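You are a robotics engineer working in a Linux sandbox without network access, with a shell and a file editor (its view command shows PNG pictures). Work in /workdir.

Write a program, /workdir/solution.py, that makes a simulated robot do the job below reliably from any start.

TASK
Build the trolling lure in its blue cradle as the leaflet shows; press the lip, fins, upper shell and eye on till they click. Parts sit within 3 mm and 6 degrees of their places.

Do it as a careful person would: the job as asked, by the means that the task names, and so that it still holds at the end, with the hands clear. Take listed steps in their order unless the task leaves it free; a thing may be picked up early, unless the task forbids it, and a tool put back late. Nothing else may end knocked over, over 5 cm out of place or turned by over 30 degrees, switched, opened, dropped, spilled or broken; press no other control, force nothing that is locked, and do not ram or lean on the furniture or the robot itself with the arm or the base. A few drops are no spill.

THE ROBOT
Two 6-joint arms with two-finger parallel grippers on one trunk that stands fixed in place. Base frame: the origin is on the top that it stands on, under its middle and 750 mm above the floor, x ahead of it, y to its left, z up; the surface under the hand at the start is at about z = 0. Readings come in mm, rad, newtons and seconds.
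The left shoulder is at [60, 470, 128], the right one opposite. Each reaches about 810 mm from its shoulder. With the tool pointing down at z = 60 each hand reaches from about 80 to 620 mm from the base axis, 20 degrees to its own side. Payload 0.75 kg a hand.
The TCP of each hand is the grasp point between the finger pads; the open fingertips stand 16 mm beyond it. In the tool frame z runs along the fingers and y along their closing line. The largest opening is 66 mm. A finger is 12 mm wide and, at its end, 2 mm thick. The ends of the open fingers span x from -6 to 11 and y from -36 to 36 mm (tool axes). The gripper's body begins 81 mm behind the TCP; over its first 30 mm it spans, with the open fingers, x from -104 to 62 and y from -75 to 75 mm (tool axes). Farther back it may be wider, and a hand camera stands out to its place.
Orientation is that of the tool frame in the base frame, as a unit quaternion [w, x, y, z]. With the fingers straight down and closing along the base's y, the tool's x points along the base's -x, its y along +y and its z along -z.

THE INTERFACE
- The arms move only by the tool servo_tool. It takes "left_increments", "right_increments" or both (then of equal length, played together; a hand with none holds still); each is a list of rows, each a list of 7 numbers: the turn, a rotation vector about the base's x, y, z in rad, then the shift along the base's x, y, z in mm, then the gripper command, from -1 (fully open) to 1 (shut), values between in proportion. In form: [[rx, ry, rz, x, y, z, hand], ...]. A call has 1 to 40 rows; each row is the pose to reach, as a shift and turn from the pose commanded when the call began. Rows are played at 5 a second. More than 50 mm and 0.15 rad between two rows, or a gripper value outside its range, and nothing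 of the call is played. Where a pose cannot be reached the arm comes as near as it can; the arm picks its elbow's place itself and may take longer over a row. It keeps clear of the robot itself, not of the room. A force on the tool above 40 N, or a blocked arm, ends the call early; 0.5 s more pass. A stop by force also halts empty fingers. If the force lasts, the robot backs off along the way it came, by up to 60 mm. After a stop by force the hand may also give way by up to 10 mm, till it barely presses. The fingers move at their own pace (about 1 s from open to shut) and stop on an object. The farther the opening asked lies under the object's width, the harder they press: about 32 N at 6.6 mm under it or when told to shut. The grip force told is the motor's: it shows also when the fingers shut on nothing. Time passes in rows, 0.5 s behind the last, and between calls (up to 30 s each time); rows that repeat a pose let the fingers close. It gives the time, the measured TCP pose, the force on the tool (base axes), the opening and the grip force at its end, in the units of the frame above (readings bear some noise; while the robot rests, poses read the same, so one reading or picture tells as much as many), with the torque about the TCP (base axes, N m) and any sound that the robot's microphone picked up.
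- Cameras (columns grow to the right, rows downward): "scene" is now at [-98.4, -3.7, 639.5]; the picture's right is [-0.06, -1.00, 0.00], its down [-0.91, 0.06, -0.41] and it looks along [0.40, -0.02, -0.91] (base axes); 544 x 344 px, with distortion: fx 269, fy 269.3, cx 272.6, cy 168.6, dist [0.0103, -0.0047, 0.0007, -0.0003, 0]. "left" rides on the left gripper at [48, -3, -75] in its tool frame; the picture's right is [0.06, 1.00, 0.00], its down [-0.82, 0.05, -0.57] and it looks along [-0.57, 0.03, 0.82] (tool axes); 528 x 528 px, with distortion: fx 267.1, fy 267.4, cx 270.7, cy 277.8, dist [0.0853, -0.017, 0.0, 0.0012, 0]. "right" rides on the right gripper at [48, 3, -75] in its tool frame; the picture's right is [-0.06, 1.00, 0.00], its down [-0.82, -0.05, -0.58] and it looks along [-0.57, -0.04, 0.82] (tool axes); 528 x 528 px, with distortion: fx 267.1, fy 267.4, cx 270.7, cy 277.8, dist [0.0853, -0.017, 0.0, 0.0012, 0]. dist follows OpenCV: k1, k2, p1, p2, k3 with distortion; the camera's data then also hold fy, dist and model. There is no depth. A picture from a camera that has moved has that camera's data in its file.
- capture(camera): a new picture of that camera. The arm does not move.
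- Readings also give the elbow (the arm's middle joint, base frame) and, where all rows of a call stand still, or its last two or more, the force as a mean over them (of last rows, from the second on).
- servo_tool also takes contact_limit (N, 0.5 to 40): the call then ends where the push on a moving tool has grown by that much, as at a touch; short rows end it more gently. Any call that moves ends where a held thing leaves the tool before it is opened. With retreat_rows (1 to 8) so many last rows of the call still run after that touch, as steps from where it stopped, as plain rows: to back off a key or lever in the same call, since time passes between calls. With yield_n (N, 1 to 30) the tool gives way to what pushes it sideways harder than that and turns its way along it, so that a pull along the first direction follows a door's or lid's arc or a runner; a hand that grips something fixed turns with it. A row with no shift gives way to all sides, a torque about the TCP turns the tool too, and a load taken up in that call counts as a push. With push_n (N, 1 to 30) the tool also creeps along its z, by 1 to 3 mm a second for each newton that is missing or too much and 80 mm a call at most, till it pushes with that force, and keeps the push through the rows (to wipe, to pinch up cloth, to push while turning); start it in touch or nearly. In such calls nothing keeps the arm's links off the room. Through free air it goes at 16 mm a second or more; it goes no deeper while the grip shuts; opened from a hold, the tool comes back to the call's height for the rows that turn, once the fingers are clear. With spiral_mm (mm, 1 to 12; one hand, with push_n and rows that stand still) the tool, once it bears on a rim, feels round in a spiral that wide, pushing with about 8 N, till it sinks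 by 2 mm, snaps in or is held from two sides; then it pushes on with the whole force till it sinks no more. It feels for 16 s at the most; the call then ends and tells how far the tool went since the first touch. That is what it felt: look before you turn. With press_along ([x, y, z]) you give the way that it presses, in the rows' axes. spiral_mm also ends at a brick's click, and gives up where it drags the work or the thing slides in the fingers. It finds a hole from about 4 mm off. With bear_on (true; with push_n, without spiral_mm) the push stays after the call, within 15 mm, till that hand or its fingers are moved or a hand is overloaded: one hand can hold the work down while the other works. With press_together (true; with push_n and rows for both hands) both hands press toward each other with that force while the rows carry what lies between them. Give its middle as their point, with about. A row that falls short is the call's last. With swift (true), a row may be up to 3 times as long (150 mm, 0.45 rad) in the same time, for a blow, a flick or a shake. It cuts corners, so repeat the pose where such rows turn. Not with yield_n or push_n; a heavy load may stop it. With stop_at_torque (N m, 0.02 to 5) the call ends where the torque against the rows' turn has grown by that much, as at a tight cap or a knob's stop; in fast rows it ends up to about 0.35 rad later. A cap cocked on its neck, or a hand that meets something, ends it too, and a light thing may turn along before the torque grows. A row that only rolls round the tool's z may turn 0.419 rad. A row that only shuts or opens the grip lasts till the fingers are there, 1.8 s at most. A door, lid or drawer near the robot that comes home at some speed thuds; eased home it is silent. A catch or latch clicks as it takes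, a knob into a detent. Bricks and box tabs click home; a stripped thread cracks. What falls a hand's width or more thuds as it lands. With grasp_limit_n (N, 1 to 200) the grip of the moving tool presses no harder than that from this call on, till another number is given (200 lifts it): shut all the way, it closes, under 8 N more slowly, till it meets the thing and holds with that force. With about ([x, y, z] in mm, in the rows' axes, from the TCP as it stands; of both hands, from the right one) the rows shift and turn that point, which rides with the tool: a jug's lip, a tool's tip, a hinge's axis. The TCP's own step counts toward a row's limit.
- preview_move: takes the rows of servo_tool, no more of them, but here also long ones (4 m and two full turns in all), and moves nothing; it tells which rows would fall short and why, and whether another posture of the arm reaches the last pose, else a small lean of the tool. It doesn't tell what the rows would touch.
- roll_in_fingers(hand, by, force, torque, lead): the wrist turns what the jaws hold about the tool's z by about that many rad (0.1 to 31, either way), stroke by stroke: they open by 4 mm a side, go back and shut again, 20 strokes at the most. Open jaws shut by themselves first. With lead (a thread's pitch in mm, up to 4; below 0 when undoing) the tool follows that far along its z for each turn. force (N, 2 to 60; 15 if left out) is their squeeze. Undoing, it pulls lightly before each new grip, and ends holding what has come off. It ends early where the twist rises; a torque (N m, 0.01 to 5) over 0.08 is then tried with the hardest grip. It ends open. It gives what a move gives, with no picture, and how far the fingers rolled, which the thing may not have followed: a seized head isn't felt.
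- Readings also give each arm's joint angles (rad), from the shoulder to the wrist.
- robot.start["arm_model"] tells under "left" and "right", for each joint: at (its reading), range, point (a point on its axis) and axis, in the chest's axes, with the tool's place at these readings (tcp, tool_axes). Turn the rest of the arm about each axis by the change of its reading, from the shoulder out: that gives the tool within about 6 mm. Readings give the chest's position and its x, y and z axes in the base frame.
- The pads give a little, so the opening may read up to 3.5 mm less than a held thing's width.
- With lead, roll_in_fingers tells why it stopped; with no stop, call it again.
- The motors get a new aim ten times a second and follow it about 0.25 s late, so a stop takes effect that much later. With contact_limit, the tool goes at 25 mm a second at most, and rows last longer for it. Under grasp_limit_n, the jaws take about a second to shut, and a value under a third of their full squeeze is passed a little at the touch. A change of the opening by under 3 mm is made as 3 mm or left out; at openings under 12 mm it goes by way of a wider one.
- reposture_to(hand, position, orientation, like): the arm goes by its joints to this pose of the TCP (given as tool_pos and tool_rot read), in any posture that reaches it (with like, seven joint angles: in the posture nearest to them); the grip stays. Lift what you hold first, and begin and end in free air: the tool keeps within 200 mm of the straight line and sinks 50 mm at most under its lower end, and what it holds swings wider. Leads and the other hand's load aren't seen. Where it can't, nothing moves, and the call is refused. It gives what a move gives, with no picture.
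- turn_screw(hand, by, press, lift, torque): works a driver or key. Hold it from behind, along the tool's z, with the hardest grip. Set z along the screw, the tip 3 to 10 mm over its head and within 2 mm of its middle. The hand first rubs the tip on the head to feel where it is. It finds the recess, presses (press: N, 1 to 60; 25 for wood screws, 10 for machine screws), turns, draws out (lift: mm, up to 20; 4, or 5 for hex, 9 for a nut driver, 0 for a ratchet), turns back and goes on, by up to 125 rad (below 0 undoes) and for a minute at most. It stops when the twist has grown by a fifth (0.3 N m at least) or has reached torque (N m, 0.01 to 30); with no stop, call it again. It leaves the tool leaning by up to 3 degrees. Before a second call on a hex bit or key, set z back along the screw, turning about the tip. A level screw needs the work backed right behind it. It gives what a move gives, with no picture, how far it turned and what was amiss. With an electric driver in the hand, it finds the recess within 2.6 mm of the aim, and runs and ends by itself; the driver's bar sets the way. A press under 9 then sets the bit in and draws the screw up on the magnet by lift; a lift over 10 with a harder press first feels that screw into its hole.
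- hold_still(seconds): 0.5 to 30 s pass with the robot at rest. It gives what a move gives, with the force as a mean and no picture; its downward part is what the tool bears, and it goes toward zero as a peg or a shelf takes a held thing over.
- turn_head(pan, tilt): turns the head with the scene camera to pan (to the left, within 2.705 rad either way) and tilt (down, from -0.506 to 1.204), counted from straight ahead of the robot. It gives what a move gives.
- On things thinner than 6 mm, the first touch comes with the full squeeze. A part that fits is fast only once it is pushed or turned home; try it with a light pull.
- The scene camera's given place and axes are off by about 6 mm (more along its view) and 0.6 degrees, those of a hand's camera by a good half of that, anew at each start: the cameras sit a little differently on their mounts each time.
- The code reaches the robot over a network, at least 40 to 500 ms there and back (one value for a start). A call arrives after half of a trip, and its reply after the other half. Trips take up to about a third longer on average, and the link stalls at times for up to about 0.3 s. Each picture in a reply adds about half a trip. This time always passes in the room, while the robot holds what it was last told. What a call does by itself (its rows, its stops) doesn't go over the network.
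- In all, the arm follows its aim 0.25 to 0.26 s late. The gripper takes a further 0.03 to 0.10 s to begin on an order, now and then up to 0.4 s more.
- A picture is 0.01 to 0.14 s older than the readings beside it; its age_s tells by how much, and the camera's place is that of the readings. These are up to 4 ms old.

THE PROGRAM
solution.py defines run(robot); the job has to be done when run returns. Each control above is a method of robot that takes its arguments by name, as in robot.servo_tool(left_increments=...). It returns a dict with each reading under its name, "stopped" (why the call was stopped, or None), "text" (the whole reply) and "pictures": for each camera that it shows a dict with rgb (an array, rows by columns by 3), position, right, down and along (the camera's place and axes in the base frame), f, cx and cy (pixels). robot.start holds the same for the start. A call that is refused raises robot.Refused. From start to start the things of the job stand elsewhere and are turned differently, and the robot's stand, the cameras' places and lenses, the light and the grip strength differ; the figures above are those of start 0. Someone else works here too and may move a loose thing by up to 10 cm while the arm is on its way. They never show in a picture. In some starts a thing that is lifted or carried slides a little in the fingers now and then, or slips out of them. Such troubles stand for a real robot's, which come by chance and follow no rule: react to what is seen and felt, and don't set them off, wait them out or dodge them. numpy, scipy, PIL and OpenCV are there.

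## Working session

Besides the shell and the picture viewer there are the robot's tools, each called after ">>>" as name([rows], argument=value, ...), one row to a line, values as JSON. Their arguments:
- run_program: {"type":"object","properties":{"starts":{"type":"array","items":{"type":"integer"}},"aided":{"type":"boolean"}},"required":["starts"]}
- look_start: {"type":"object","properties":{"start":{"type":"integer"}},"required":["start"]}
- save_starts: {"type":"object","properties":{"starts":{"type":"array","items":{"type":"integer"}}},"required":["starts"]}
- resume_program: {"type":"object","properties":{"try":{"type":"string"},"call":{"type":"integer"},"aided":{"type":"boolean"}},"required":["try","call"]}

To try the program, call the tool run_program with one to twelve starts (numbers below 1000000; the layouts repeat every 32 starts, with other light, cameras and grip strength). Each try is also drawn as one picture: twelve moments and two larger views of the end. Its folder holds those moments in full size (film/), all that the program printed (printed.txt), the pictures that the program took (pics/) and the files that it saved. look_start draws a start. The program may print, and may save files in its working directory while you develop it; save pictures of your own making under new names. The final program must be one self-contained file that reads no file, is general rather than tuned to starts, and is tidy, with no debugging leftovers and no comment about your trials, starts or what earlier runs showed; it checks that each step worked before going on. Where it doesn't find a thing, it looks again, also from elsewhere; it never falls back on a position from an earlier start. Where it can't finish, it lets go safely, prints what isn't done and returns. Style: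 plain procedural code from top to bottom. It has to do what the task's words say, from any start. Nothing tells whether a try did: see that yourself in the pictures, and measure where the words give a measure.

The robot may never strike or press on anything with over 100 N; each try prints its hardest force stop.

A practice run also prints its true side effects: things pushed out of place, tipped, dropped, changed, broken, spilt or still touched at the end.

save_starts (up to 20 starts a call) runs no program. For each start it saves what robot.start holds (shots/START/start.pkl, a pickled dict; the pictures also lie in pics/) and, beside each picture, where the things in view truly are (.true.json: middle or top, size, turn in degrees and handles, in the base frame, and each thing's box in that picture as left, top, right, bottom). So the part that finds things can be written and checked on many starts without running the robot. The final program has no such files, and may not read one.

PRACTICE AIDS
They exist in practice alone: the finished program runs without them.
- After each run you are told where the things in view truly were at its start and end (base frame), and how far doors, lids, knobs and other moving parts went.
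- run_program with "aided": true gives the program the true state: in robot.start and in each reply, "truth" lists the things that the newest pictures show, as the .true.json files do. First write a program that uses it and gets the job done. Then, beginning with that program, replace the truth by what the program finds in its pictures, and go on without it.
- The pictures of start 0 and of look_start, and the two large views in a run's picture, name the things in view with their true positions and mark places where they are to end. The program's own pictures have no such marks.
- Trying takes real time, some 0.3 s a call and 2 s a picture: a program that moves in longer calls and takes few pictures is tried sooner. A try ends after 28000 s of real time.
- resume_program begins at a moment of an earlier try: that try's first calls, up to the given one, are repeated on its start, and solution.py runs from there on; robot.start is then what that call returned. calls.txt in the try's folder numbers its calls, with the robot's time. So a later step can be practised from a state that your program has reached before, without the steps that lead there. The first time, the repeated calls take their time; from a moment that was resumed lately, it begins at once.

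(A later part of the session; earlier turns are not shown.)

```bash
cd /workdir; cat src/f_finding.py
```

```text
# ---------------------------------------------------------------- finding the parts

# The colours a kind may have, against the mat's grey: log red over green, and log yellow over blue.
HUES = {'belly fin': (.7, 3, .1, 1.05), 'tail fin': (.6, 1.6, .6, 2.5), 'back fin': (-3, -.35, -.2, .8),
        'brass': (-.1, .55, .7, 3), 'eye': (-.1, .55, .7, 3), 'lead': (-.2, .2, -.3, .3), 'ball': (-.2, .25, -.2, .45),
        'swivel': (-.2, .25, -.3, .4), 'lip': (-.3, .15, -.35, .3), 'lower shell': (-.15, .3, -.1, .6),
        'upper shell': (-.6, 1.2, .8, 4)}
YAWS = spin(2, np.radians(np.arange(0, 360, 15)))
FLIP, ON_SIDE = spin(0, np.pi), spin(1, np.pi / 2)
ROLLS = spin(1, np.radians((0, 30, -30, 60, -60, 90)))      # a swivel's barrel lies on any of its flats


def on_peg(toward):
    """A fin lies level on its holders, or on its peg and its blade's edge with either face up."""
    tipped = [turn(0.17 * np.cross(UP, face @ unit(toward))) @ face for face in (np.eye(3), FLIP)]
    return np.vstack([YAWS] + [YAWS @ R for R in tipped])


RESTING = {'ball': YAWS[:1], 'lead': np.vstack([YAWS[:1], YAWS[:12] @ ON_SIDE]),
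           'brass': np.vstack([YAWS[:1], YAWS[:12] @ ON_SIDE]), 'swivel': np.vstack(YAWS @ ROLLS[:, None]),
           'eye': np.vstack([YAWS[:1], [FLIP], YAWS @ ON_SIDE, YAWS[::2] @ spin(1, 0.88)]),
           'lip': np.vstack([YAWS @ ON_SIDE, YAWS @ spin(0, 0.138)]), 'tail fin': on_peg((0, -1, 0))[:48],
           'belly fin': on_peg((-1, -.3, 0)), 'back fin': on_peg((1, 0, 0)),
           'lower shell': YAWS, 'upper shell': YAWS}
ANY_TILT = np.vstack([spin(1, np.radians((0, 45, 90, 135, 180)))]
                     + [spin(1, tilt) @ YAWS[::step] for tilt, step in zip(np.radians((30, 65, 115, 150)), (4, 3, 3, 4))]
                     + [ON_SIDE @ YAWS[3::3]])
# The turns that leave a part looking the same.
OVER = np.array([np.eye(3), spin(1, np.pi)])
SAME = {kind: pose(R=turns) for kinds, turns in (
    (SHAPES, OVER[:1]), (('swivel', 'lip', 'tail fin'), OVER), (('lead', 'brass'), np.vstack([YAWS, YAWS @ FLIP])),
    (('eye',), YAWS), (('ball',), np.vstack([YAWS @ spin(0, roll) for roll in (0, -.2, .2)]))) for kind in kinds}
# These look the same either way up, but click only one way up, which has to be found by trying.
KEYED = ('lip', 'tail fin')
WAYS = {kind: turns[:1] if kind in KEYED else turns for kind, turns in SAME.items()}
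# Where the kit's holders take the parts.
HOMES = {'lower shell': [pose((100, 129, 34))], 'upper shell': [pose((100, -140, 20))],
         'lead': [pose((-105, y, 21)) for y in (270, 220)], 'brass': [pose((-53, y, 20)) for y in (270, 220)],
         'ball': [pose((8, y, 24)) for y in (270, 220, 170)],
         'swivel': [pose((22, y, 23), spin(2, np.pi)) for y in (100, 38, -24)],
         'lip': [pose((28, -157.8, 31))], 'eye': [pose((28, -231.7, 20))]}
SURE = {'lower shell': .45, 'upper shell': .42, 'lead': .36, 'brass': .3, 'ball': .36, 'swivel': .45, 'lip': .48,
        'belly fin': .45, 'back fin': .45, 'tail fin': .45, 'eye': .42}
MIDDLES = {kind: (cloud.min(0) + cloud.max(0)) / 2 for kind, cloud in CLOUDS.items()}
RADII = {kind: np.linalg.norm(cloud - MIDDLES[kind], axis=1).max() for kind, cloud in CLOUDS.items()}


def middle(kind, T):
    return carry(T, MIDDLES[kind][None])[..., 0, :]


def learn_grey(hand, views):
    spots = box(np.arange(-5, 60, 10), np.arange(-300, 300, 10), MAT_TOP)
    found = [colours(view, project(view, spots))[in_sight(view, spots)] for view in views]
    ARMS[hand]['grey'] = np.median(np.log(np.vstack(found) + 6), axis=0)


def in_sight(view, points):
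    ahead = unit(points - view['pose'][:3, 3]) @ view['pose'][:3, 2] > 0.55
    return ahead & (sample(view['free'], project(view, points), False) > 0)


def has_hue(kind, view, rgb):
    red, green, blue = np.moveaxis(np.log(rgb + np.float32(6)) - ARMS[view['hand']]['grey'].astype(np.float32), -1, 0)
    low, high, dull, vivid = HUES[kind]
    redness, yellowness = red - green, (red + green) / 2 - blue
    return (low < redness) & (redness < high) & (dull < yellowness) & (yellowness < vivid)


def blocks_of(tops, bottom=MAT_TOP):
    return [box((x - a / 2, x + a / 2), (y - b / 2, y + b / 2), (bottom, top)) for x, y, a, b, top in tops]


def rim_of(x, y, length, width, top):
    """A rectangle's rim as short pieces."""
    return [piece for side in (-.5, .5) for k in np.arange(-.45, .5, .1)
            for piece in ((x + side * length, y + k * width, 0, width / 10, top),
                          (x + k * length, y + side * width, length / 10, 0, top))]


WOODEN_BLOCKS = blocks_of(HOLDERS + STANDS)
RIB_BLOCKS = blocks_of(RIBS + POSTS)
RIM_BLOCKS = blocks_of(rim_of(*PLATE)) + blocks_of(rim_of(0, 0, *2 * MAT_HALF, MAT_TOP), 0)


def floor_at(places, lure_too=True):
    """The height of the table, the mat, the cradle's plate or the lower shell's face at these places."""
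    on_plate = (np.abs(places[..., :2] - PLATE[:2]) < np.array(PLATE[2:4]) / 2).all(-1)
    floor = np.where(on_plate, PLATE[4], MAT_TOP * (np.abs(places[..., :2]) < MAT_HALF).all(-1))
    if lure_too and any(part['seat'] is not None for part in PARTS):
        x, y = np.moveaxis(places[..., :2] - CRADLE[:2, 3], -1, 0)
        floor = np.where(np.abs(x) < np.interp(y, *np.transpose(SHELL_WIDTHS), left=0, right=0), CRADLE[2, 3], floor)
    return floor


def is_grey(kind):
    return HUES[kind][0] < 0 < HUES[kind][1] and HUES[kind][2] < 0


def unexplained(views, kind, spots):
    """A map over the spots, of a kind's colour or, if it is grey, of edges that nothing known explains."""
    known = [part for part in PARTS if part['kind'] != 'lower shell' or part['seat'] is None]
    total = weights = np.zeros(spots.shape[:2])
    for view in views:
        free = without(view, known, 10)['free']
        for block in WOODEN_BLOCKS + is_grey(kind) * (RIB_BLOCKS + RIM_BLOCKS * (kind != 'ball')):
            blot(free, view, block, 7)
        pixels = project(view, spots)
        if kind == 'ball':
            signs = 2 * shine(view, spots - 2 * UP)
        elif is_grey(kind):
            plain = cv2.morphologyEx(view['smooth'], cv2.MORPH_OPEN, np.ones((3, 3)))
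            plain = cv2.GaussianBlur(np.log(plain / np.float32(64) + 12), (0, 0), 0.8)
            edges = np.sqrt(sum(cv2.Sobel(plain, cv2.CV_32F, *k) ** 2 for k in ((1, 0), (0, 1))).mean(2)) / 8
            signs = np.clip((sample(edges, pixels) - .015) / .05, 0, 1)
        else:
            signs = has_hue(kind, view, colours(view, pixels))
        near = np.minimum(150 / np.linalg.norm(spots - view['pose'][:3, 3], axis=-1), 1) ** 2
        weight = in_sight(dict(view, free=free), spots) * near
        total, weights = total + weight * signs, weights + weight
    return cv2.GaussianBlur(total, (0, 0), 1) / (cv2.GaussianBlur(weights, (0, 0), 1) + 0.1)


def best_views(views, place, count=4):
    """The nearest views that show a place, from differing sides."""
    around = place + box((-7, 7), (-7, 7), (0,))
    showing = [view for view in views if in_sight(view, around).sum() >= 3]
    chosen = []
    for view in sorted(showing, key=lambda view: np.linalg.norm(view['pose'][:3, 3] - place)):
        if all(np.linalg.norm(view['pose'][:3, 3] - other['pose'][:3, 3]) > 15 for other in chosen):
            chosen.append(view)
    return chosen[:count]


def slide_over(kind, views, T, shifts):
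    """The best of these shifts of a pose, by the edges under its outline, and its score."""
    total, count = 0, 10
    for view in views:
        points, at, normal, bright = silhouette(kind, view, T)
        points, at, normal, bright = (column[::len(at) // 30 + 1] for column in (points, at, normal, bright))
        guides = carry(T, points if 'shell' in kind else MIDDLES[kind][None])
        moved = at + project(view, guides + shifts[:, None]) - project(view, guides)
        if len(at):
            apart = 1.5 + RADII[kind] / 20
            inside, outside = colours(view, moved - apart * normal), colours(view, moved + apart * normal)
            step = contrast(inside, outside, bright, SHAPES[kind][1]) * 60 / ((inside + outside).mean(-1) / 2 + 12)
            total, count = total + np.clip(step / 20, -0.3, 1).sum(1), count + len(at)
    return (total.max() / count, shifted(T, shifts[total.argmax()])) if count > 10 else (0.0, T)


def likeness(kind, views, T):
    """The share of the part's body that shows the part's colour. Glare may pale a colour in some of the views."""
    body = carry(T, MIDDLES[kind] + 0.8 * (CLOUDS[kind][::len(CLOUDS[kind]) // 100] - MIDDLES[kind]))
    seen = [has_hue(kind, view, colours(view, project(view, body))[in_sight(view, body)]) for view in views]
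    shares = [like.mean() for like in seen if len(like) > 10] or [0]
    return np.mean(shares) if is_grey(kind) else max(shares)


def shine(view, places):
    """How much of a highlight shows where balls at these places would mirror the lamps overhead, from 0 to 1."""
    mirror = places + 6 * unit(unit(view['pose'][:3, 3] - places) + UP)
    return sample(view['glint'], project(view, mirror)) / 255


def by_shine(views, T):
    """A ball's pose moved to where its highlight shows best, and how well."""
    places = T[:3, 3] + box(np.arange(-5, 5.1, 0.5), np.arange(-5, 5.1, 0.5), 0)
    seen = np.array([in_sight(view, places) for view in views] + [0 * places[:, 0]])
    level = sum(shine(view, places) * weight for view, weight in zip(views, seen)) / (seen.sum(0) + 0.3)
    best = cv2.GaussianBlur(level.reshape(21, 21), (0, 0), 2).argmax()
    return pose(places[best], T[:3, :3]), level[best]


def facing_view(view, place, points):
    """Points of a flat pattern, set at a place square to the line of sight."""
    ray = unit(place - view['pose'][:3, 3])
    across = unit(np.cross(ray, (1, 0, 0)))
    return place + points @ np.array([across, np.cross(ray, across), ray])


def highlight(view, place):
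    """How far the brightest spot of a ball at this place outshines all that is round the spot."""
    spots = lathe([(radius, 0) for radius in np.arange(0, 4.6, 0.5)], 40)
    points = facing_view(view, place, spots[:, None] + np.vstack([0 * UP, lathe([(3, 0)], 16)]))
    white = np.log(colours(view, project(view, points)).min(-1) + 12)
    return ((white[:, 0] - np.percentile(white[:, 1:], 85, axis=1)) * in_sight(view, points).all(1)).max()


def outshines(views, place):
    """How much brighter the middle of a ball at this place is than the most of it and its rim, from 0 to 1."""
    inner = place + box(*[np.linspace(-2.8, 2.8, 7)] * 3)
    ratios = [0.0]
    for view in views:
        rim = facing_view(view, place, lathe([(5.5, 0), (7.5, 0)]))
        values = [colours(view, project(view, points)).min(-1) + 12 for points in (inner, rim)]
        ratios.append(np.percentile(values[0], 99) / max(np.percentile(values[0], 65), np.percentile(values[1], 80)))
    return np.clip((np.mean(ratios[1:] or ratios) - 1.05) / 0.4, 0, 1)


def by_ring(views, T):
    """A swivel's pose rolled onto the flat at which its bright ring shows best."""
    centre, ring = carry(T, np.array([[0, 23, 0]])), lathe([(4.9, 0)], 24)[np.r_[:15, 22:24]] + [0, 23, 0]
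    total = 0.05 * (np.arange(len(ROLLS)) == 0)
    for view in views:
        if in_sight(view, carry(T, ring)).mean() > 0.8:
            scale = view['focal'][0] / np.linalg.norm(view['pose'][:3, 3] - centre)
            at = project(view, carry(T @ pose(R=ROLLS), ring))[:, None]
            outward = unit(at - project(view, centre))
            at = at + scale * box(np.arange(-1.5, 1.6, .25), np.arange(-1.5, 1.6, .25), 0)[:, None, :2]
            on, *beside = (np.log(colours(view, at + scale * by * outward).mean(-1) + 12) for by in (0, 1.6, -1.6))
            total = total + np.clip(on - np.max(beside, axis=0), 0, 0.6).mean(-1).max(-1)
    return T @ pose(R=ROLLS[total.argmax()])


def by_pupil(views, T):
    """The pose of an eye near T, of all the ways it may lie, that its outline and its black pupil bear out best."""
    head, fits = pose((0, 0, 3.5)), []
    for R in RESTING['eye']:
        fitted, score = fit_part('eye', views, pose((T @ head)[:3, 3], R) @ inverse(head), [.08] * 3 + [2] * 3, (4, 3, 2))
        for view in views:
            pupil, iris = (np.percentile(colours(view, project(view, carry(fitted, lathe([ring]))))[:, 0], share) + 12
                           for ring, share in (((1.8, 9), 50), ((5, 7.8), 30)))
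            facing = np.clip(fitted[:3, 2] @ unit(view['pose'][:3, 3] - T[:3, 3]) / 0.3, 0, 1)
            score += facing * np.clip(np.log(iris / pupil) - 0.3, -0.3, 0.3) / len(views)
        fits.append((score, fitted))
    return max(fits, key=lambda fit: fit[0])[1]


def by_shade(views, T):
    """How much its shade speaks for a weight at T: even all over its top if it stands, and just along its length if it lies."""
    upright, along = abs(T[2, 2]) > 0.9, T[:3, 2]
    lines = (lathe([(1, 11), (3.5, 11)])[None] if upright else 6.5 * (turn(np.outer(np.linspace(-.7, .7, 5), along)) @ UP)[:, None]
             + np.outer([-15, *np.linspace(-8, 8, 9), 15], along))
    shades = np.log([colours(view, project(view, T[:3, 3] + lines)).mean(-1) + 6 for view in views] or [1 + 0 * lines[..., 0]])
    if not upright and np.median(np.abs(shades[..., [0, -1]] - shades[..., [1, -2]]).mean(1), axis=0).min() < 0.1:
        return 0.6
    return 1.35 if np.median(shades[..., 1:-1].std(-1).mean(-1)) < 0.06 else 0.9


def tried_at(kind, views, place, thorough=False):
    """The likeliest poses of a part of this kind at a place: at rest on the floor or, if thorough, in any way."""
    size, turns = RADII[kind], RESTING[kind]
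    reach = np.linspace(-1, 1, 7) * max(size / 3, 5.4)
    shifts = box(reach, reach, (0, 6, 12) if 'fin' in kind or thorough else (0,))
    floors = np.unique(floor_at(place + box((-6, 0, 6), (-6, 0, 6), 0))) if size < 15 or thorough else [floor_at(place)]
    if kind == 'ball':
        return [pose((*place[:2], floor + 6)) for floor in floors]
    if 'shell' in kind:
        turns = (spin(2, np.radians(np.arange(0, 360, 6)))[:, None] @ spin(0, np.array([0, -.15, .15])[:1 + 2 * thorough]))
        shifts, floors = box(np.arange(-35, 36, 7), np.arange(-35, 36, 7), (0, 11, 22)), [floor_at(place)]
    elif thorough:
        turns = YAWS[::2, None] @ ANY_TILT[:len(ANY_TILT) if size > 15 else 5]
    tries = []
    for floor in floors:
        for R in turns.reshape(-1, 3, 3):
            T = pose(place - R @ MIDDLES[kind], R)
            T[2, 3] = floor - (CLOUDS[kind] @ R[2]).min()
            tries.append(slide_over(kind, views[:4 - thorough], T, shifts))
    tries.sort(key=lambda tried: -tried[0])
    return [T for score, T in tries[:8 if thorough else 4 if size > 15 else 2] if score > 0.2]


def is_buried(points):
    """Whether these points of a thing reach well into the cradle's ribs or, away from its holes, into the lure."""
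    x, y, z = carry(inverse(CRADLE), points).T
    in_lure = (floor_at(points) == CRADLE[2, 3]) & (1.5 < -z) & (-z < on_dome(x, y)[:, 2] - 1.5)
    in_ribs = (floor_at(points, False) == PLATE[4]) & (points[:, 2] < WORLD['ground'][cells(points)] - 2)
    to_hole = min(np.hypot(*T[:2, 3] - (x.mean(), y.mean())) for seats in SEATS.values() for T in seats)
    return (in_lure | in_ribs).mean() > 0.2 and (to_hole > 5 or z.mean() < -5)


def doubts(kind, T):
    """How often a part of this kind that seemed to be here could not be confirmed or taken."""
    return sum(other == kind and np.linalg.norm(place - middle(kind, T)) < 6 for other, place in WORLD['doubted'])


def settled(kind, views, T, thorough=False):
    """A part fitted from a rough pose, with a score for how well the pictures bear it out."""
    if RADII[kind] > 15:
        for reaches in [(14, 11, 8)] * ('shell' in kind) + [(8, 6, 4, 3), (5, 3, 2, 2)]:
            T, share = fit_part(kind, views, T, [0.3] * 3 + [6] * 3, reaches)
    elif kind == 'ball':
        T, glint = by_shine(views, T)
        T, share = fit_part(kind, views, T, [0.1] * 3 + [0.3, 0.3, 0.1], (3, 2, 2))
        share = glint * outshines(views, T[:3, 3]) * (0.6 + min(share, 0.4))
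    else:
        # The shadow beside a lying lead weight can pass for its edge.
        starts = shifted(T, np.outer((0, -2.4, 2.4), np.cross(UP, T[:3, 2]))) if kind == 'lead' and abs(T[2, 2]) < 0.5 else [T]
        spread = [0.1 + 0.2 * thorough] * 3 + [6, 6, 0.4 + 3 * thorough]
        T, share = max((fit_part(kind, views, start, spread, (4, 3, 2, 2)) for start in starts), key=lambda fit: fit[1])
    points = carry(T, CLOUDS[kind][::4])
    afloat = (points[:, 2] - floor_at(points)).min()
    if kind == 'lead':
        share *= by_shade(views, T) * (0.6 if afloat > 6 or is_buried(points) else 1)
    if RADII[kind] < 15:
        share *= min(np.mean([in_sight(view, points).mean() for view in views] or [0]) / 0.9, 1)
    floors = np.array([floor_at(points + by, False) for by in box((-3, 3), (-3, 3), 0)])
    lies = (floors.min(0) - points[:, 2]).max() < 4 and afloat < 17 and WORLD['walls'][cells(middle(kind, T))] < 2
    score = share * min(likeness(kind, views, T) / 0.4, 1) * (lies or 'shell' in kind) * (1 if len(views) > 1 else 0.5)
    score *= 1 if 'fin' in kind else 0.8 ** doubts(kind, T)
    return {'kind': kind, 'pose': T, 'score': score, 'hand': None, 'seat': None, 'views': views}


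def levelled(kind, R, resting):
    """R tipped into the nearest of these ways of lying."""
    ups = (resting[:, 2] @ SAME[kind][:, :3, :3]).reshape(-1, 3)
    return turn(np.cross(R @ ups[(ups @ R[2]).argmax()], UP)) @ R


def rested(kind, views, T):
    """A fitted pose, or, if the pictures bear that out about as well, the like one at rest on the ground or in a holder."""
    if kind == 'ball':
        return T
    T = by_pupil(views, T) if kind == 'eye' else T
    homes = [home for home in HOMES.get(kind, []) if np.linalg.norm(home[:3, 3] - T[:3, 3]) < 4 + 4 * (kind == 'lip')]
    ways = homes[0][:3, :3] @ ROLLS[:None if kind == 'swivel' else 1] if homes else RESTING[kind]
    level = levelled(kind, T[:3, :3], ways)
    level = pose(middle(kind, T) - level @ MIDDLES[kind], level)
    points = carry(level, CLOUDS[kind])
    ground = np.min([WORLD['ground'][cells(points + by)] for by in box((-1.5, 1.5), (-1.5, 1.5), 0)], axis=0)
    drop = homes[0][2, 3] - level[2, 3] if homes else (np.maximum(ground, floor_at(points)) - points[:, 2]).max()
    spread = [.01, .01, .1, 3, 3, .2]
    sight = np.sum([unit(view['pose'][:3, 3] - level[:3, 3]) for view in views] + [UP], axis=0)
    level, share = fit_part(kind, views, shifted(level, drop * sight / sight[2]), spread, (5, 3, 2, 2))
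    if kind == 'swivel':
        level, share = fit_part(kind, views, by_ring(views, level), spread, (3, 2, 2))
    free = fit_part(kind, views, T, POSE_NOISE, (2,))[1]
    trace('rested', displacement(T, level), share, free)
    return level if -14 < drop < 5 and share > (0.9 if 'fin' in kind or drop < -5 else 0.8) * free else T


def lip_outlines(signs):
    """How well a map, of 2 mm to the cell, shows the outline of a flat lip round each cell."""
    levels = []
    for R in YAWS @ ON_SIDE:
        kernel = np.zeros((33, 33), np.float32)
        kernel[tuple((((SHAPES['lip'][3][:, :3] - MIDDLES['lip']) @ R.T)[:, :2] / 2 + 16).round().astype(int).T)] = 1
        levels.append(cv2.filter2D(np.minimum(2 * signs, 1), -1, kernel / kernel.sum() - 0.5 / kernel.size))
    return np.max(levels, axis=0)


def candidates(views, kind, around, radius, thorough):
    """Fits of a kind at the places where the views show most signs of it."""
    xs, ys = (np.arange(c - r, c + r, 2.0) for c, r in zip(around, radius))
    spots = np.stack([*np.meshgrid(xs, ys, indexing='ij'), np.zeros((len(xs), len(ys)))], -1)
    open_table = cv2.erode(WORLD['walls'][cells(spots)], np.ones((7, 7))) == 0
    count = (20 if RADII[kind] < 15 else 12) if is_grey(kind) and 'shell' not in kind else 4 + 6 * (RADII[kind] < 15)
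    found, tried = [], [np.full(3, np.inf)]
    clear = [without(view, [part for part in PARTS if part['kind'] != 'lower shell' or part['seat'] is None], 3)
             for view in views]
    for height in {'lead': (8, 20), 'lip': (3, 22), 'ball': (8,)}.get(kind, (8, 20)[:1 + thorough]):
        spots[..., 2] = floor_at(spots) + height
        signs = (unexplained(views, kind, spots) * open_table).astype(np.float32)
        level = lip_outlines(signs) if height == 3 else cv2.GaussianBlur(signs, (0, 0), max(RADII[kind] / 6, 2))
        peaks = np.argwhere((level == cv2.dilate(level, np.ones((5, 5)))) & (level > 0.1))
        for place in spots[tuple(peaks[np.argsort(-level[tuple(peaks.T)])].T)][:count // (1 + 2 * thorough)]:
            if np.linalg.norm((tried - place)[:, :2], axis=1).min() > 3:
                tried.append(place)
                near = best_views(clear, place)
                found += [settled(kind, near, T, thorough) for T in tried_at(kind, near, place, thorough)]
    return found


def apart(part, other):
    """Whether a part can be where it is said to be, given another one. Things may lie on the lure."""
    if other['seat'] is not None and 'shell' in part['kind'] + other['kind']:
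        return True
    inner = [carry(one['pose'], MIDDLES[one['kind']] + 0.7 * (CLOUDS[one['kind']][::8] - MIDDLES[one['kind']]))[:, :2]
             for one in (part, other)]
    return cKDTree(inner[0]).query(inner[1])[0].min() > 1.5


def missing():
    return {kind: count for kind in SHAPES
            if (count := len(SEATS.get(kind, [0])) - sum(part['kind'] == kind for part in PARTS)) > 0}


def accept(found, least):
    for part in sorted(found, key=lambda part: -part['score']):
        if part['score'] > least * SURE[part['kind']] and part['kind'] in missing() and all(
                apart(part, other) for other in PARTS if other['hand'] is None):
            part['pose'] = rested(part['kind'], part.pop('views'), part['pose'])
            if part['kind'] in KEYED and part['pose'][2, 2] < 0:
                part['pose'] = part['pose'] @ pose(R=OVER[1])
            PARTS.append(part)


def find_parts(views, around=(60, 0), radius=(310, 480), wanted=SHAPES, thorough=False, least=1.0):
    """Adds to the known parts those of the missing ones that these views show."""
    accept([settled(kind, best_views(views, middle(kind, T)), T) for kind in missing() for T in HOMES.get(kind, [])
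            if kind in wanted and (np.abs(T[:2, 3] - around) < radius).all()], 1.3)
    for kinds in (('lower shell', 'upper shell'), ('tail fin', 'belly fin', 'back fin', 'eye', 'brass'),
                  ('lip', 'swivel'), ('ball', 'lead')):
        accept([part for kind in kinds if kind in missing() and kind in wanted
                for way in {thorough, thorough or 'fin' in kind}
                for part in candidates(views, kind, around, radius, way)], least)


def find_leaflet(views):
    """The pose of the middle of the leaflet's lower edge, or None."""
    xs, ys = np.arange(130, 230.0), np.arange(-390, 390.0)
    spots = np.stack([*np.meshgrid(xs, ys, indexing='ij'), np.zeros((len(xs), len(ys)))], -1)
    rise, weight = 0, 0.1
    for view in views:
        seen = in_sight(view, spots)
        value = np.log(colours(view, project(view, spots)).mean(-1) + 12)
        step = np.roll(value, -5, 0) - np.roll(value, 1, 0)
        rise, weight = rise + seen * np.clip(step / 0.3, -1, 1), weight + seen
    along = np.r_[np.arange(-206, 207, 4), np.outer((-1, 1), np.arange(216, 260, 4)).ravel()]
    tries = box(np.arange(154, 202), np.arange(-120, 121, 3), np.radians(np.arange(-4, 4.1, 0.5)))
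    points = np.dstack([tries[:, 1:2] + along - ys[0], tries[:, :1] - tries[:, 2:] * along - xs[0]])
    score = (sample((rise / weight).astype(np.float32), points) * np.sign(LEAFLET_HALF - np.abs(along))).mean(1)
    x, y, yaw = tries[score.argmax()]
    return pose((x, y, 0), spin(2, yaw)) if score.max() > 0.3 else None
```

```bash
cd /workdir; cat src/i_job.py
```

```text
# ---------------------------------------------------------------- looking round

# Where the left hand takes its first pictures: place, turn about z and lean. The right one mirrors them.
FIRST_LOOKS = [(-10, 200, 135, 0, 0), (-30, 140, 115, -70, 0), (-40, 230, 95, 60, 0), (40, 160, 85, -130, 0),
               (-60, 210, 80, 0, 20)]
SURVEY = [(-100, 30), (70, 30), (70, 130), (-100, 130), (-100, 230), (70, 230), (70, 330), (-100, 330)]


def look_at(robot, hand, place, distance, along=-UP):
    """A list with a view of a place, or an empty one if the hand cannot see it."""
    T = viewpoint(hand, place, distance, along)
    return [look(robot, hand)] if T is not None and travel(robot, hand, T) else []


def survey(robot):
    """Finds the kit, calibrates the arms on it and finds the parts; tells whether there is a kit."""
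    meet_arms(robot)
    mat = find_mat(robot.start['pictures']['scene'])
    for pan in (0.0, 0.2, -0.2):
        if mat is None:
            note_reply(robot.turn_head(pan=pan, tilt=1.15))
            mat = find_mat(robot.capture(camera='scene')['pictures']['scene'])
    if mat is None:
        return False
    for hand in HANDS:
        ARMS[hand]['base'] = inverse(mat)
    map_room()
    park_both(robot)
    views = []
    for hand, side in SIDES.items():
        own = []
        for x, y, z, yaw, lean in FIRST_LOOKS:
            T = pose((x, side * y, z), spin(2, np.radians(side * yaw)) @ spin(1, np.radians(lean)) @ DOWN)
            if joint_room(hand, T) > 0 and travel(robot, hand, T):
                own.append(look(robot, hand))
        for x, y in SURVEY:
            own += look_at(robot, hand, (x, side * y, MAT_TOP), 200)
        park(robot, hand)
        for width in (66, 20):
            open_to(robot, hand, width)
            slide(robot, hand, (0, 0, 0), hold=2)
            measure_fingers(look(robot, hand), hand)
        ARMS[hand]['grip'] = -1.0
        learn_grey(hand, own)
        views += own
    map_room(find_leaflet(views))
    find_parts(views)
    find_parts(views, thorough=True)
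    return True


def look_round(robot, place, distance):
    """Views of a place from two sides."""
    return [view for side in (-0.3, 0.3) for view in look_at(robot, nearer_hand(place), place, distance, (0, side, -1))]


def sweep(robot, kind, places, views):
    """Looks at these places too; tells whether that shows a missing part of this kind round them."""
    before = missing()[kind]
    if len(places) > 1:
        views += [view for place in places[WORLD['walls'][cells(places)] < 50]
                  for view in look_at(robot, nearer_hand(place), place, 150 + RADII[kind])]
    for thorough in (False, True):
        find_parts(views, places[:, :2].mean(0), np.ptp(places[:, :2], axis=0) / 2 + 90, [kind], thorough)
        trace('search', kind, len(views), thorough, missing())
        if missing().get(kind, 0) < before:
            return True
    return False


def search(robot, kind, last, widely=True, views=(), least=1.0):
    """Looks for a missing part: round the pose that it last had, then all over the table."""
    before, views, rounds = len(PARTS), list(views), []
    if last is not None:
        place = np.array([*middle(kind, last)[:2], floor_at(middle(kind, last)) + 6])
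        views += look_round(robot, place, 150 + RADII[kind])
        near = best_views(views, place)
        accept([settled(kind, near, T, True) for T in [last] + tried_at(kind, near, place, True)], 1.4)
        rounds = [place[None], place + box((-60, 60), (-60, 60), 0)]
    rows = ((np.arange(-150, 130, 90), 0), ((210, 300), 190), (ARMS['left']['base'][0, 3] + 80, 50))
    rounds += [box(xs, np.arange(y, 400, 95) * side, MAT_TOP) for xs, y in rows for side in (1, -1) if widely]
    if len(PARTS) == before and not any(sweep(robot, kind, places, views) for places in rounds) and least < 1:
        find_parts(views, wanted=[kind], least=least)
    if len(PARTS) > before and kind in KEYED and last is not None:
        PARTS[-1]['pose'] = nearest_same(kind, last, PARTS[-1]['pose'])
    return len(PARTS) > before


# ---------------------------------------------------------------- the job

ORDER = ('lower shell', 'lead', 'brass', 'ball', 'swivel', 'lip', 'belly fin', 'back fin', 'tail fin', 'upper shell', 'eye')


def forget(part):
    """Takes a part off the list of those whose place is known; gives the pose that it last had."""
    PARTS[:] = [other for other in PARTS if other is not part]
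    return part['pose']


def in_seat(robot, part, views, touches=2):
    """Whether a part is in its seat. Where that is not to be seen, it is looked for everywhere else.

    A swivel whose ring stands at a slant gets so many touches; if they do not level it, it counts as loose."""
    kind, place = part['kind'], middle(part['kind'], part['pose'])
    if sits(part, views) or sits(part, views := look_round(robot, place, 125 + RADII[kind])):
        T = by_ring(views_on(part, views), part['pose']) if kind == 'swivel' else part['pose']
        if is_near(T, part['pose'], 1, 0.1):
            return True
        trace('rolled', gap(part['pose'], T))
        if touches:
            ARMS[poke(robot, nearer_hand(place), part)]['grip'] = -1.0
            return in_seat(robot, part, [], touches - 1)
        part['pose'], part['seat'] = T, None
        return False
    if search(robot, kind, forget(part)):
        found = PARTS[-1]['pose']
        trace('strayed', PARTS[-1], displacement(nearest_same(kind, found, part['pose']), found))
        if not is_near(found, nearest_same(kind, found, part['pose']), 8 if kind == 'ball' else 2.5, 0.12):
            return False
        PARTS.pop()
    PARTS.append(part)
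    return True


def finish(robot, hand, part, clicks, content):
    """Checks a part that was let go in its seat, and presses it home if it is still to click; tells whether it is done.

    If content, a part that sits but will not click is left for the upper shell to press home."""
    for attempt in range(3):
        views = lure_is_home(robot, OTHER[hand] if part is lure() or part['kind'] in CLICKING else None)
        if part is lure():
            return bool(views)
        if WORLD['clicks'] > clicks:
            return True
        if not in_seat(robot, part, views):
            return False
        if part['kind'] not in CLICKING:
            return True
        if attempt < 2:
            hand = poke(robot, hand, part, clicks)
    trace('unclicked')
    return content


def loose(kind):
    return [part for part in PARTS if part['kind'] == kind and part['seat'] is None]


def assemble(robot, kind, seat):
    """One step of the leaflet; tells whether it worked."""
    last, patience, misses, has_toppled, clicks = None, 9, 0, False, WORLD['clicks']
    if kind in ORDER[-2:]:
        clicks = sum(part['kind'] in CLICKING and part['seat'] is not None for part in PARTS)
    for _ in range(24):
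        if not loose(kind) and not search(robot, kind, last, least=0.7):
            return False
        goal, views = seat_pose(kind, seat), []
        in_the_way = [part for part in loose(kind) if floor_at(part['pose'][:3, 3]) == CRADLE[2, 3]]
        plan, part = min(((plan_for(part, goal, patience), part) for part in in_the_way or loose(kind)),
                         key=lambda pair: pair[0]['price'])
        has_toppled |= tilt_of(kind, part['pose'][:3, :3]) > 1
        trace('plan', plan['hand'], part, plan['rest'] is not None, plan['price'])
        if np.isfinite(plan['price']):
            views, planned = inspect(robot, plan), part['pose']
        else:
            if doubts(kind, part['pose']):
                draw_out(robot, part)
            WORLD['doubted'].append((kind, middle(kind, part['pose'])))
        if views and confirm(part, views):
            again, views = plan_for(part, goal, patience, [plan['hand']]), []
            if not np.isfinite(again['price']) and not is_near(planned, part['pose'], 3, 0.1):
                continue
            plan = again if np.isfinite(again['price']) else dict(plan, tool=part['pose'] @ inverse(planned) @ plan['tool'])
            if take(robot, part, plan):
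                if plan['rest'] is not None:
                    put_down(robot, part, goal, plan['rest'])
                    patience += 6
                elif put_in(robot, part, seat, clicks):
                    if finish(robot, plan['hand'], part, clicks, misses > (1 if kind in ('belly fin', 'back fin') else 3)):
                        return True
                    part['seat'], misses = None, misses + 1
                    if kind == 'upper shell':
                        place_lure(CRADLE)
                    for other in loose(kind) if kind in KEYED and (has_toppled or misses % 2 == 0) else []:
                        other['pose'], patience = other['pose'] @ pose(R=OVER[1]), 9
                    continue
        last = forget(part)
        search(robot, kind, last, False, views)
    return False


def all_inside(robot):
    """Looks, before the lure is closed, whether all its loose parts are still in their seats."""
    views = [view for y in (65, -20) for view in look_round(robot, CRADLE[:3, 3] + [0, y, 0], 140)]
    return all([in_seat(robot, part, best_views(views, part['pose'][:3, 3], 3)) for part in list(PARTS)
                if part['kind'] in ('lead', 'brass', 'ball', 'swivel')])


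def open_steps():
    return [(kind, seat) for kind in ORDER for seat in range(len(SEATS.get(kind, [0])))
            if not any(part['kind'] == kind and part['seat'] == seat for part in PARTS)]


def run(robot):
    if survey(robot):
        for _ in range(30):
            if not open_steps():
                break
            kind, seat = open_steps()[0]
            if (kind != 'upper shell' or all_inside(robot)) and not assemble(robot, kind, seat):
                break
        park_both(robot)
    lacking = [kind for kind, _ in open_steps()]
    lacking += ['a click'] * (not lacking and WORLD['clicks'] < len(CLICKING))
    lacking += ['the lure home in its cradle'] * (not WORLD['lure home'])
    print('Not done: ' + ', '.join(lacking) if lacking else 'The lure is built.')
```

```bash
cd /workdir; cat src/e_room.py; cat exp2.py; cat t106.py; cat t105.py
```

```text
# ---------------------------------------------------------------- keeping clear

MAP_CORNER, MAP_SIZE = np.array([-450, -700]), (950, 1400)
RIBS = [(-72, y, 2 * out + 7, 8, 40) for y, out in ((78, 26.1), (24, 30), (-36, 25.7), (-88, 17.3))]
STANDS = [(100, 197, 64, 8, 27), (100, 68, 56, 8, 27), (100, -70, 68, 8, 20), (100, -190, 68, 8, 20)]
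LEAFLET_HALF, TABLE_END = 210, 382
ELBOW_ROOM = 28      # what one arm keeps from the other
BODY = np.vstack([box(np.linspace(-35, 30, 4), np.linspace(-75, 75, 7), (-97, -130)),
                  box(np.linspace(-108, -50, 4), (-30, 0, 30), (-97, -135)), box(-72, (-52, 52), -97),
                  box((40, 62), (-25, 0, 25), (-82, -120)), box((-50, 50), (-50, 50), -200)])
WORLD = {'clicks': 0, 'lure home': False, 'failed grasps': [], 'set down': [], 'doubted': []}
PARTS = []


def surface_points(piece, spacing=1.0):
    """Points spread over a convex piece."""
    points = []
    for corners in piece[ConvexHull(piece).simplices]:
        steps = np.linspace(0, 1, int(np.ptp(corners, axis=0).max() / spacing) + 2)
        a, b = (grid.ravel() for grid in np.meshgrid(steps, steps))
        points.append(np.c_[a, b, 1 - a - b][a + b < 1.001] @ corners)
    points = np.vstack(points)
    return points[np.unique((points / spacing).round(), axis=0, return_index=True)[1]]


CLOUDS = {kind: np.vstack([surface_points(piece, 0.8) for piece in shape[0]]) for kind, shape in SHAPES.items()}
FINGER_CLOUD, BODY_CLOUD = (np.vstack([surface_points(block, 10) for block in blocks])
                            for blocks in (FINGER_BLOCKS, BODY_BLOCKS))


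def cells(points):
    index = np.clip((points[..., :2] - MAP_CORNER).round().astype(int), 0, np.array(MAP_SIZE) - 1)
    return index[..., 0], index[..., 1]


def map_room(leaflet=None):
    """The heights of all that is fixed: the kit, the leaflet, the wall, the feet of the arms and of the camera's post."""
    x, y = np.meshgrid(*[np.arange(n) + c for n, c in zip(MAP_SIZE, MAP_CORNER)], indexing='ij')
    ground = np.zeros(MAP_SIZE, np.float32)
    for a, b, length, width, top in [(0, 0, *2 * MAT_HALF, MAT_TOP), PLATE] + HOLDERS + STANDS + RIBS + POSTS:
        ground[(abs(x - a) <= length / 2) & (abs(y - b) <= width / 2)] = top
    table = np.dstack([x, y, 0 * x])
    leaflet, half = (pose((164, 0, 0)), 310) if leaflet is None else (leaflet, LEAFLET_HALF + 8)
    x, y, _ = np.moveaxis(carry(inverse(leaflet), table), -1, 0)
    walls = np.maximum(np.clip(1.9 * (x + 4), 0, 270) * (abs(y) < half), 600 * (table[..., 0] > TABLE_END))
    drift = np.mean([carry(inverse(arm['base']), shoulder(hand)[None]) - arm['shoulder'] for hand, arm in ARMS.items()], axis=0)
    x, y, _ = np.moveaxis(carry(inverse(ARMS['left']['base']), table) - drift, -1, 0)
    post = np.clip(2.5 * (40 - x), 0, 600) * (abs(y) < 36)
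    walls = np.max([walls, post, 40 * (np.hypot(x, y) < 46), 600 * (np.hypot(x, y) < 24)], axis=0)
    for hand in HANDS:
        away = np.linalg.norm((table - shoulder(hand))[..., :2], axis=-1)
        walls = np.maximum(walls, np.select([away < 80, away < 110], [200, 25]))
    WORLD['ground'], WORLD['walls'] = ground, walls.astype(np.float32)


def height_map(without=()):
    heights = np.maximum(WORLD['ground'], WORLD['walls'])
    for part in PARTS:
        if part['pose'] is not None and not any(part is other for other in without):
            points = carry(part['pose'], CLOUDS[part['kind']])
            np.maximum.at(heights, cells(points), points[:, 2])
    return heights


def widened(heights, by):
    return cv2.dilate(heights, cv2.getStructuringElement(cv2.MORPH_ELLIPSE, (2 * by + 1, 2 * by + 1)))


def finger_points(width, backs=(0, 2, 4, 7, 10, 14, 19, 25, 32, 41, 53, 75)):
    return np.vstack([box(np.linspace(-5.2 - .35 * back, 5.4 + .2 * back, 5),
                          np.outer((-1, 1), width / 2 + np.array([.1 * back, .5 + .28 * back, 1 + .45 * back])), -back)
                      for back in backs])


def clearance(heights, T, points):
    """How high the lowest of the points that ride with T stays over the map."""
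    points = carry(T, points)
    return (points[..., 2] - heights[cells(points)]).min(-1)


def held_parts():
    return [part for part in PARTS if part['hand']]


def hand_points(hand):
    """The hand with what it holds."""
    points = [BODY, finger_points(ARMS[hand]['width'], (0, 10, 25, 50))]
    return np.vstack(points + [carry(part['in hand'], CLOUDS[part['kind']][::40]) for part in PARTS if part['hand'] == hand])


def hand_cloud(width):
    return np.vstack([(FINGER_CLOUD + [0, width / 2, 0]) * [1, side, 1] for side in (1, -1)] + [BODY_CLOUD])


def arm_cloud(hand, T):
    """Points all over the hand and along the forearm, with the tool at T."""
    q = joints_for(hand, T)
    arm = ARMS[hand]
    elbow = arm['shoulder'] + arm['links'][0] * (spin(2, q[0]) @ spin(1, q[1]))[:, 2]
    forearm = np.linspace(carry(arm['base'], elbow[None])[0], T[:3, 3] - 180 * T[:3, 2], 16)
    return np.vstack([carry(T, hand_cloud(arm['width'])), (forearm[:, None] + box(*[(-25, 25)] * 3)).reshape(-1, 3)])


def distance_to(cloud, points):
    return cKDTree(cloud).query(points, distance_upper_bound=100)[0]


def follow(robot, hand, goal, pace=40.0):
    """Goes to these joint angles evenly."""
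    arm = ARMS[hand]
    while True:
        aim = arm['q'] + arm['slack']
        end = goal + np.clip(arm['slack'] + 3 * (goal - arm['q']), -FRICTION_BAND, FRICTION_BAND)
        path = forward(hand, np.linspace(aim, end, 21))
        steps = np.abs(displacement(path[:-1], path[1:])).reshape(-1, 2, 3)
        count = int(25 * (np.linalg.norm(steps, axis=2) / [0.14, pace]).max()) + 2
        share = np.arange(1, count + 1) / count
        share = (share - 0.25 * np.sin(2 * np.pi * share) / (2 * np.pi))[:38, None]
        reply = play(robot, hand, forward(hand, aim + share * (end - aim)), 2)
        if reply['stopped'] or count <= 38:
            return reply


def at_least(T, axis, least):
    """Poses that are shifted along an axis, where they fall short of a value on it."""
    return shifted(T, np.multiply.outer(np.maximum(least - T[..., axis, 3], 0), np.eye(3)[axis]))


def nearest_joints(hand, T):
    return np.clip(joints_for(hand, np.array(T)), JOINT_LOW, JOINT_HIGH)


def off_the_walls(hand, T, walls):
    """T, or a pose farther back along the tool from which the hand can rise well clear of the walls."""
    back = backed(T, np.arange(0, 161, 40))
    clear = (clearance(walls, back, hand_points(hand)) > 0) & (joint_room(hand, back) > 0)
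    return back[clear.argmax()]


def route(hand, T, start=None):
    """Joint angles by which the hand gets to T over all that stands between, and the room that the other arm leaves.

    The ways that are tried lead straight there, then higher and higher, then farther from the camera's post."""
    heights, points = widened(height_map(held_parts()), 12), hand_points(hand)
    walls, ends = cv2.dilate(WORLD['walls'], np.ones((41, 41))), np.array([tool(hand) if start is None else start, T])
    free = np.array([off_the_walls(hand, end, walls) for end in ends])
    ways = [[ends]] + [[ends, free, at_least(free, 2, level)] for level in range(0, 240, 15)]
    detours = [stages + [at_least(stages[-1], 0, ARMS[hand]['base'][0, 3] + 220)] for stages in ways[11::3]]
    for stages in ways + detours + ways[-1:]:
        way = true_pose(hand, np.linspace(*nearest_joints(hand, stages[-1]), 60), ARMS[hand]['calibration'])
        off_ends = np.minimum(*[np.linalg.norm(displacement(way, way[k]) * ([100] * 3 + [1] * 3), axis=1) for k in (0, -1)])
        if (clearance(heights, way, points) > np.minimum(8 + off_ends / 3, 22)).all():
            break
    other = arm_cloud(OTHER[hand], tool(OTHER[hand]))
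    room = distance_to(other, np.vstack([arm_cloud(hand, on) for on in [*way[2::4], T]])).min()
    stops = nearest_joints(hand, [pair[0] for pair in stages] + [pair[1] for pair in stages[::-1]])
    return [q for before, q in zip(stops, stops[1:]) if not np.allclose(q, before)], room


def travel(robot, hand, T, ask_way=True):
    """Takes the hand to T, and the other one out of its way if asked; tells whether nothing stopped it."""
    if joint_room(hand, T) < -0.05:
        trace('unreachable', hand, T)
        return False
    stops, room = route(hand, T)
    crossing = SIDES[hand] * (T[1, 3] - tool(OTHER[hand])[1, 3]) < 0
    if ask_way and (crossing or room < ELBOW_ROOM) and not park(robot, OTHER[hand]):
        if not park_both(robot):
            return False
        stops = route(hand, T)[0]
    return not any(follow(robot, hand, q)['stopped'] for q in stops)


def tool_turns(leans):
    """Directions of the tool: straight down and leaning by these degrees to all sides, at all turns about itself."""
    angles = np.radians(np.arange(0, 360, 15))
    leaning = np.vstack([turn(np.radians(lean) * np.c_[np.cos(angles), np.sin(angles), 0 * angles][::2 if lean else 24])
                         for lean in leans])
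    return (leaning[:, None] @ spin(2, angles) @ DOWN).reshape(-1, 3, 3)


def shunned(hand, T):
    """A price for poses in which the arm nears its own shoulder or the camera's post, or like one that it was refused."""
    q, neck = joints_for(hand, T), carry(T, box(0, 0, (-116, -166, -216)))
    near = np.linalg.norm(neck - shoulder(hand), axis=-1).min(-1)
    forearm = neck[..., 2:, :] + np.arange(0, 0.4, 0.08)[:, None] * (shoulder(hand) - neck[..., 2:, :])
    post = np.linalg.norm((forearm - base_pose(hand, ARMS[hand]['calibration'])[:3, 3])[..., :2], axis=-1).min(-1)
    price = 0.2 * (np.maximum(215 - near, 0) + np.maximum(90 - post, 0)) + 30 * ((near < 192) | (post < 70))
    for refused in ARMS[hand]['refused']:
        price += np.maximum(12 - np.linalg.norm((q - refused) * [60, 60, 60, 25, 25, 15], axis=-1), 0) / 2
    return price


def effort(hand, T):
    """How unwelcome a pose is to the arm: out of reach, near its limits or leaning."""
    room, stretch = joint_room(hand, T), np.maximum(1.1 - joints_for(hand, T)[..., 2], 0)
    price = 3 * np.maximum(0.15 - room, 0) / 0.15 + 2 * stretch + 5 * (1 + T[..., 2, 2]) + shunned(hand, T)
    return np.where(room > 0, price, np.inf)


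def way_to(hand, T):
    return np.abs(joints_for(hand, T) - ARMS[hand]['q']) @ [1, 1, 1, .5, .5, .25]


VIEW_TURNS = tool_turns((0, 15, 30, 45))


def viewpoint(hand, place, distance, along=-UP):
    """A new pose from which the hand's camera sees a place clear of its fingers, as nearly along a direction as it can."""
    ray = unit([-0.17, 0, 1])
    T = pose(place, VIEW_TURNS) @ pose(-distance * ray - ARMS[hand]['mount'][:3, 3])
    cost = effort(hand, T) + way_to(hand, T) + 3 * np.linalg.norm(VIEW_TURNS @ ray - unit(along), axis=1)
    cost += 3 * (np.linalg.norm(((T - tool(hand)) @ ARMS[hand]['mount'])[:, :3, 3], axis=1) < 45)
    cost[clearance(widened(height_map(held_parts()), 12), T, hand_points(hand)) < 15] = np.inf
    return T[cost.argmin()] if np.isfinite(cost.min()) else None


WATCH_RAYS = unit([(-0.08, 0, 1), (-0.08, 0.4, 1), (-0.08, -0.4, 1), (-0.45, 0, 1), (-0.85, 0, 1)])


def watch(robot, hand, place, facing=(0, 0, 0)):
    """Brings a hand to where its camera sees, from the side, what the other one does at a place."""
    other, mount = tool(OTHER[hand]), ARMS[hand]['mount']
    ARMS[hand]['grip'] = -1.0
    cloud, heights = arm_cloud(OTHER[hand], other), widened(height_map(held_parts()), 12)
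    T = np.vstack([[tool(hand)]] + [pose(place, VIEW_TURNS) @ pose(-distance * ray - mount[:3, 3])
                                    for distance in (150, 175, 205, 240, 280) for ray in WATCH_RAYS])
    sight = place - (T @ mount)[:, :3, 3]
    distance, toward = np.linalg.norm(sight, axis=1), unit(sight)
    crossing = toward @ unit(place - (other @ ARMS[OTHER[hand]]['mount'])[:3, 3])
    cost = (distance / 45 + 4 * crossing ** 2 + 5 * np.abs(toward[:, 2] + 0.62) - 3 * np.abs(toward @ facing)
            + 0.4 * way_to(hand, T) + 15 * np.maximum(0.25 - joint_room(hand, T), 0) + shunned(hand, T))
    cost[joint_room(hand, T) < 0.08] = np.inf
    cost[0] += -0.8 if ARMS[hand]['width'] > 60 and (WATCH_RAYS @ (toward[0] @ T[0, :3, :3])).max() > 0.985 else np.inf
    points = np.vstack([BODY, finger_points(66, (0, 25, 50))])
    order = cost.argsort()[:min(np.isfinite(cost).sum(), 4000)]
    order = order[clearance(heights, T[order], points) > 14]
    order = order[(distance_to(cloud, carry(T[order], points)).min(1) > 42) | (order == 0)]
    line = place - toward[order, None] * np.arange(25, 150, 8)[:, None]
    cost = (cost[order] + 0.4 * np.maximum(14 - distance_to(cloud, line).min(1), 0)
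            + 9 * (line[..., 2] < heights[cells(line)]).any(1))
    for best in order[cost.argsort()][:240:4]:
        if best == 0 or route(hand, T[best])[1] > ELBOW_ROOM:
            trace('watch', hand, int(best), int(distance[best]), toward[best], crossing[best])
            return best == 0 or travel(robot, hand, T[best], False)
    trace('watch none')
    return False


ESCAPES = np.array(sorted(box((0, -60, 60), (0, -60, 60), (0, 50, 130)), key=np.linalg.norm))


def park(robot, hand, least=ELBOW_ROOM):
    """Takes a hand to its own side, with a step round the other one if need be; tells whether it is there."""
    T = ARMS[hand]['base'] @ pose((270, SIDES[hand] * 370, 175), spin(2, -SIDES[hand] * 0.45) @ DOWN)
    if np.linalg.norm(tool(hand)[:3, 3] - T[:3, 3]) < 30:
        return True
    if route(hand, T)[1] > least:
        return travel(robot, hand, T, False)
    heights = widened(height_map(held_parts()), 12)
    for aside in shifted(tool(hand), ESCAPES[1:]):
        if (joint_room(hand, aside) > 0 and clearance(heights, aside, hand_points(hand)) > 15
                and route(hand, aside)[1] > least and route(hand, T, aside)[1] > least):
            trace('escape', hand, aside[:3, 3] - tool(hand)[:3, 3])
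            return travel(robot, hand, aside, False) and travel(robot, hand, T, False)
    return False


def park_both(robot):
    """One arm may have to go first to free the other, or pass closer to it than is welcome."""
    trace('park both')
    return any(all([park(robot, hand, least) for hand in HANDS]) for least in (ELBOW_ROOM, ELBOW_ROOM, 18, 10, 10, 4, -1))
import traceback
def report(kind, seat):
    part = [p for p in PARTS if p['kind'] == kind and p['seat'] == seat]
    if not part or not LOG['truth']: return
    t, s = true_at(kind, middle(kind, part[0]['pose'])), true_at('lower shell', np.zeros(3))
    trace('TRUE', t and (t['centre'].round(1), t['yaw'], t['tilt']), s and (s['centre'].round(1), s['yaw'], s['tilt']))
def steps(robot, first=('lower shell', 0), last=None):
    todo = [(kind, seat) for kind in ORDER for seat in range(len(SEATS.get(kind, [0])))]
    for kind, seat in todo[todo.index(first):todo.index(last) + 1 if last else None]:
        LOG['tag'] = (kind, seat); trace('=====', kind, seat); mark('%s%d' % (kind, seat))
        try:
            if kind == 'upper shell' and not all_inside(robot):
                print('RECHECK', open_steps()[:-2], end='; ')
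                for st in open_steps()[:-2]: assemble(robot, *st); report(*st)
            ok = assemble(robot, kind, seat); report(kind, seat)
        except Exception as e:
            ok = False; open('errors.txt', 'a').write(traceback.format_exc()); print('EXC', repr(e)[:60], end='; ')
            for p in held_parts(): p['hand'] = None
        if not ok: print(kind, 'FAILED', end='; ')
        save()
        if not ok and kind == 'lower shell': return
    for h in HANDS: park(robot, h)
_assemble = assemble
def assemble(robot, kind, seat):
    LOG['tag'] = (kind, seat); trace('=====', kind, seat); mark('%s%d' % (kind, seat))
    ok = _assemble(robot, kind, seat); report(kind, seat); save()
    if not ok: print(kind, 'FAILED', end='; ')
    return ok
def experiment(robot):
    LOG['tag'] = 'survey'
    _run(robot)
exec(open('lib.py').read())
run='042_start128'; L=load(run); at_mark(run,'lower shell0'); old=[dict(p) for p in PARTS]
V=[view_of(d) for d in L['views'] if d['tag']=='survey' and d['widths'][d['hand']]>60]
p=[p for p in PARTS if p['kind']=='lead' and p['pose'][0,3]<-130 and abs(p['pose'][1,3]-239)<4][0]; PARTS[:]=[q for q in PARTS if q is not p]
print([(q['kind'],q['pose'][:3,3].round()) for q in PARTS if q['kind']=='lead'])
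clear=[without(v,PARTS,3) for v in V]; near=best_views(clear,p['pose'][:3,3]); s=settled('lead',near,p['pose']); print(s['score'],ps(s['pose']))
C=candidates(V,'lead',(60,0),(310,480),False); print(['%s%.2f'%(c['pose'][:3,3].round(),c['score']) for c in sorted(C,key=lambda c:-c['score'])[:8]])
print(['%s%.2f'%(c['pose'][:3,3].round(),c['score']) for c in C if np.linalg.norm(c['pose'][:3,3]-p['pose'][:3,3])<25])
# survey regression: re-run the part finding on logged survey views, compare with what the run had found
exec(open('lib.py').read())
for run in sys.argv[1:]:
    L=load(run); at_mark(run,'lower shell0'); old=[dict(p) for p in PARTS]; PARTS[:]=[]; t0=time.time()
    V=[view_of(d) for d in L['views'] if d['tag']=='survey' and d['widths'][d['hand']]>60]
    find_parts(V); find_parts(V,thorough=True)
    near=lambda p,Q:any(q['kind']==p['kind'] and np.linalg.norm(middle(q['kind'],q['pose'])-middle(p['kind'],p['pose']))<6 for q in Q)
    f=lambda p:'%s%s%.2f'%(p['kind'],middle(p['kind'],p['pose']).round(),p['score'])
    print(run,'missing',missing(),'new',[f(p) for p in PARTS if not near(p,old)],'gone',[f(p) for p in old if not near(p,PARTS)],'%.0fs'%(time.time()-t0),flush=True)
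```

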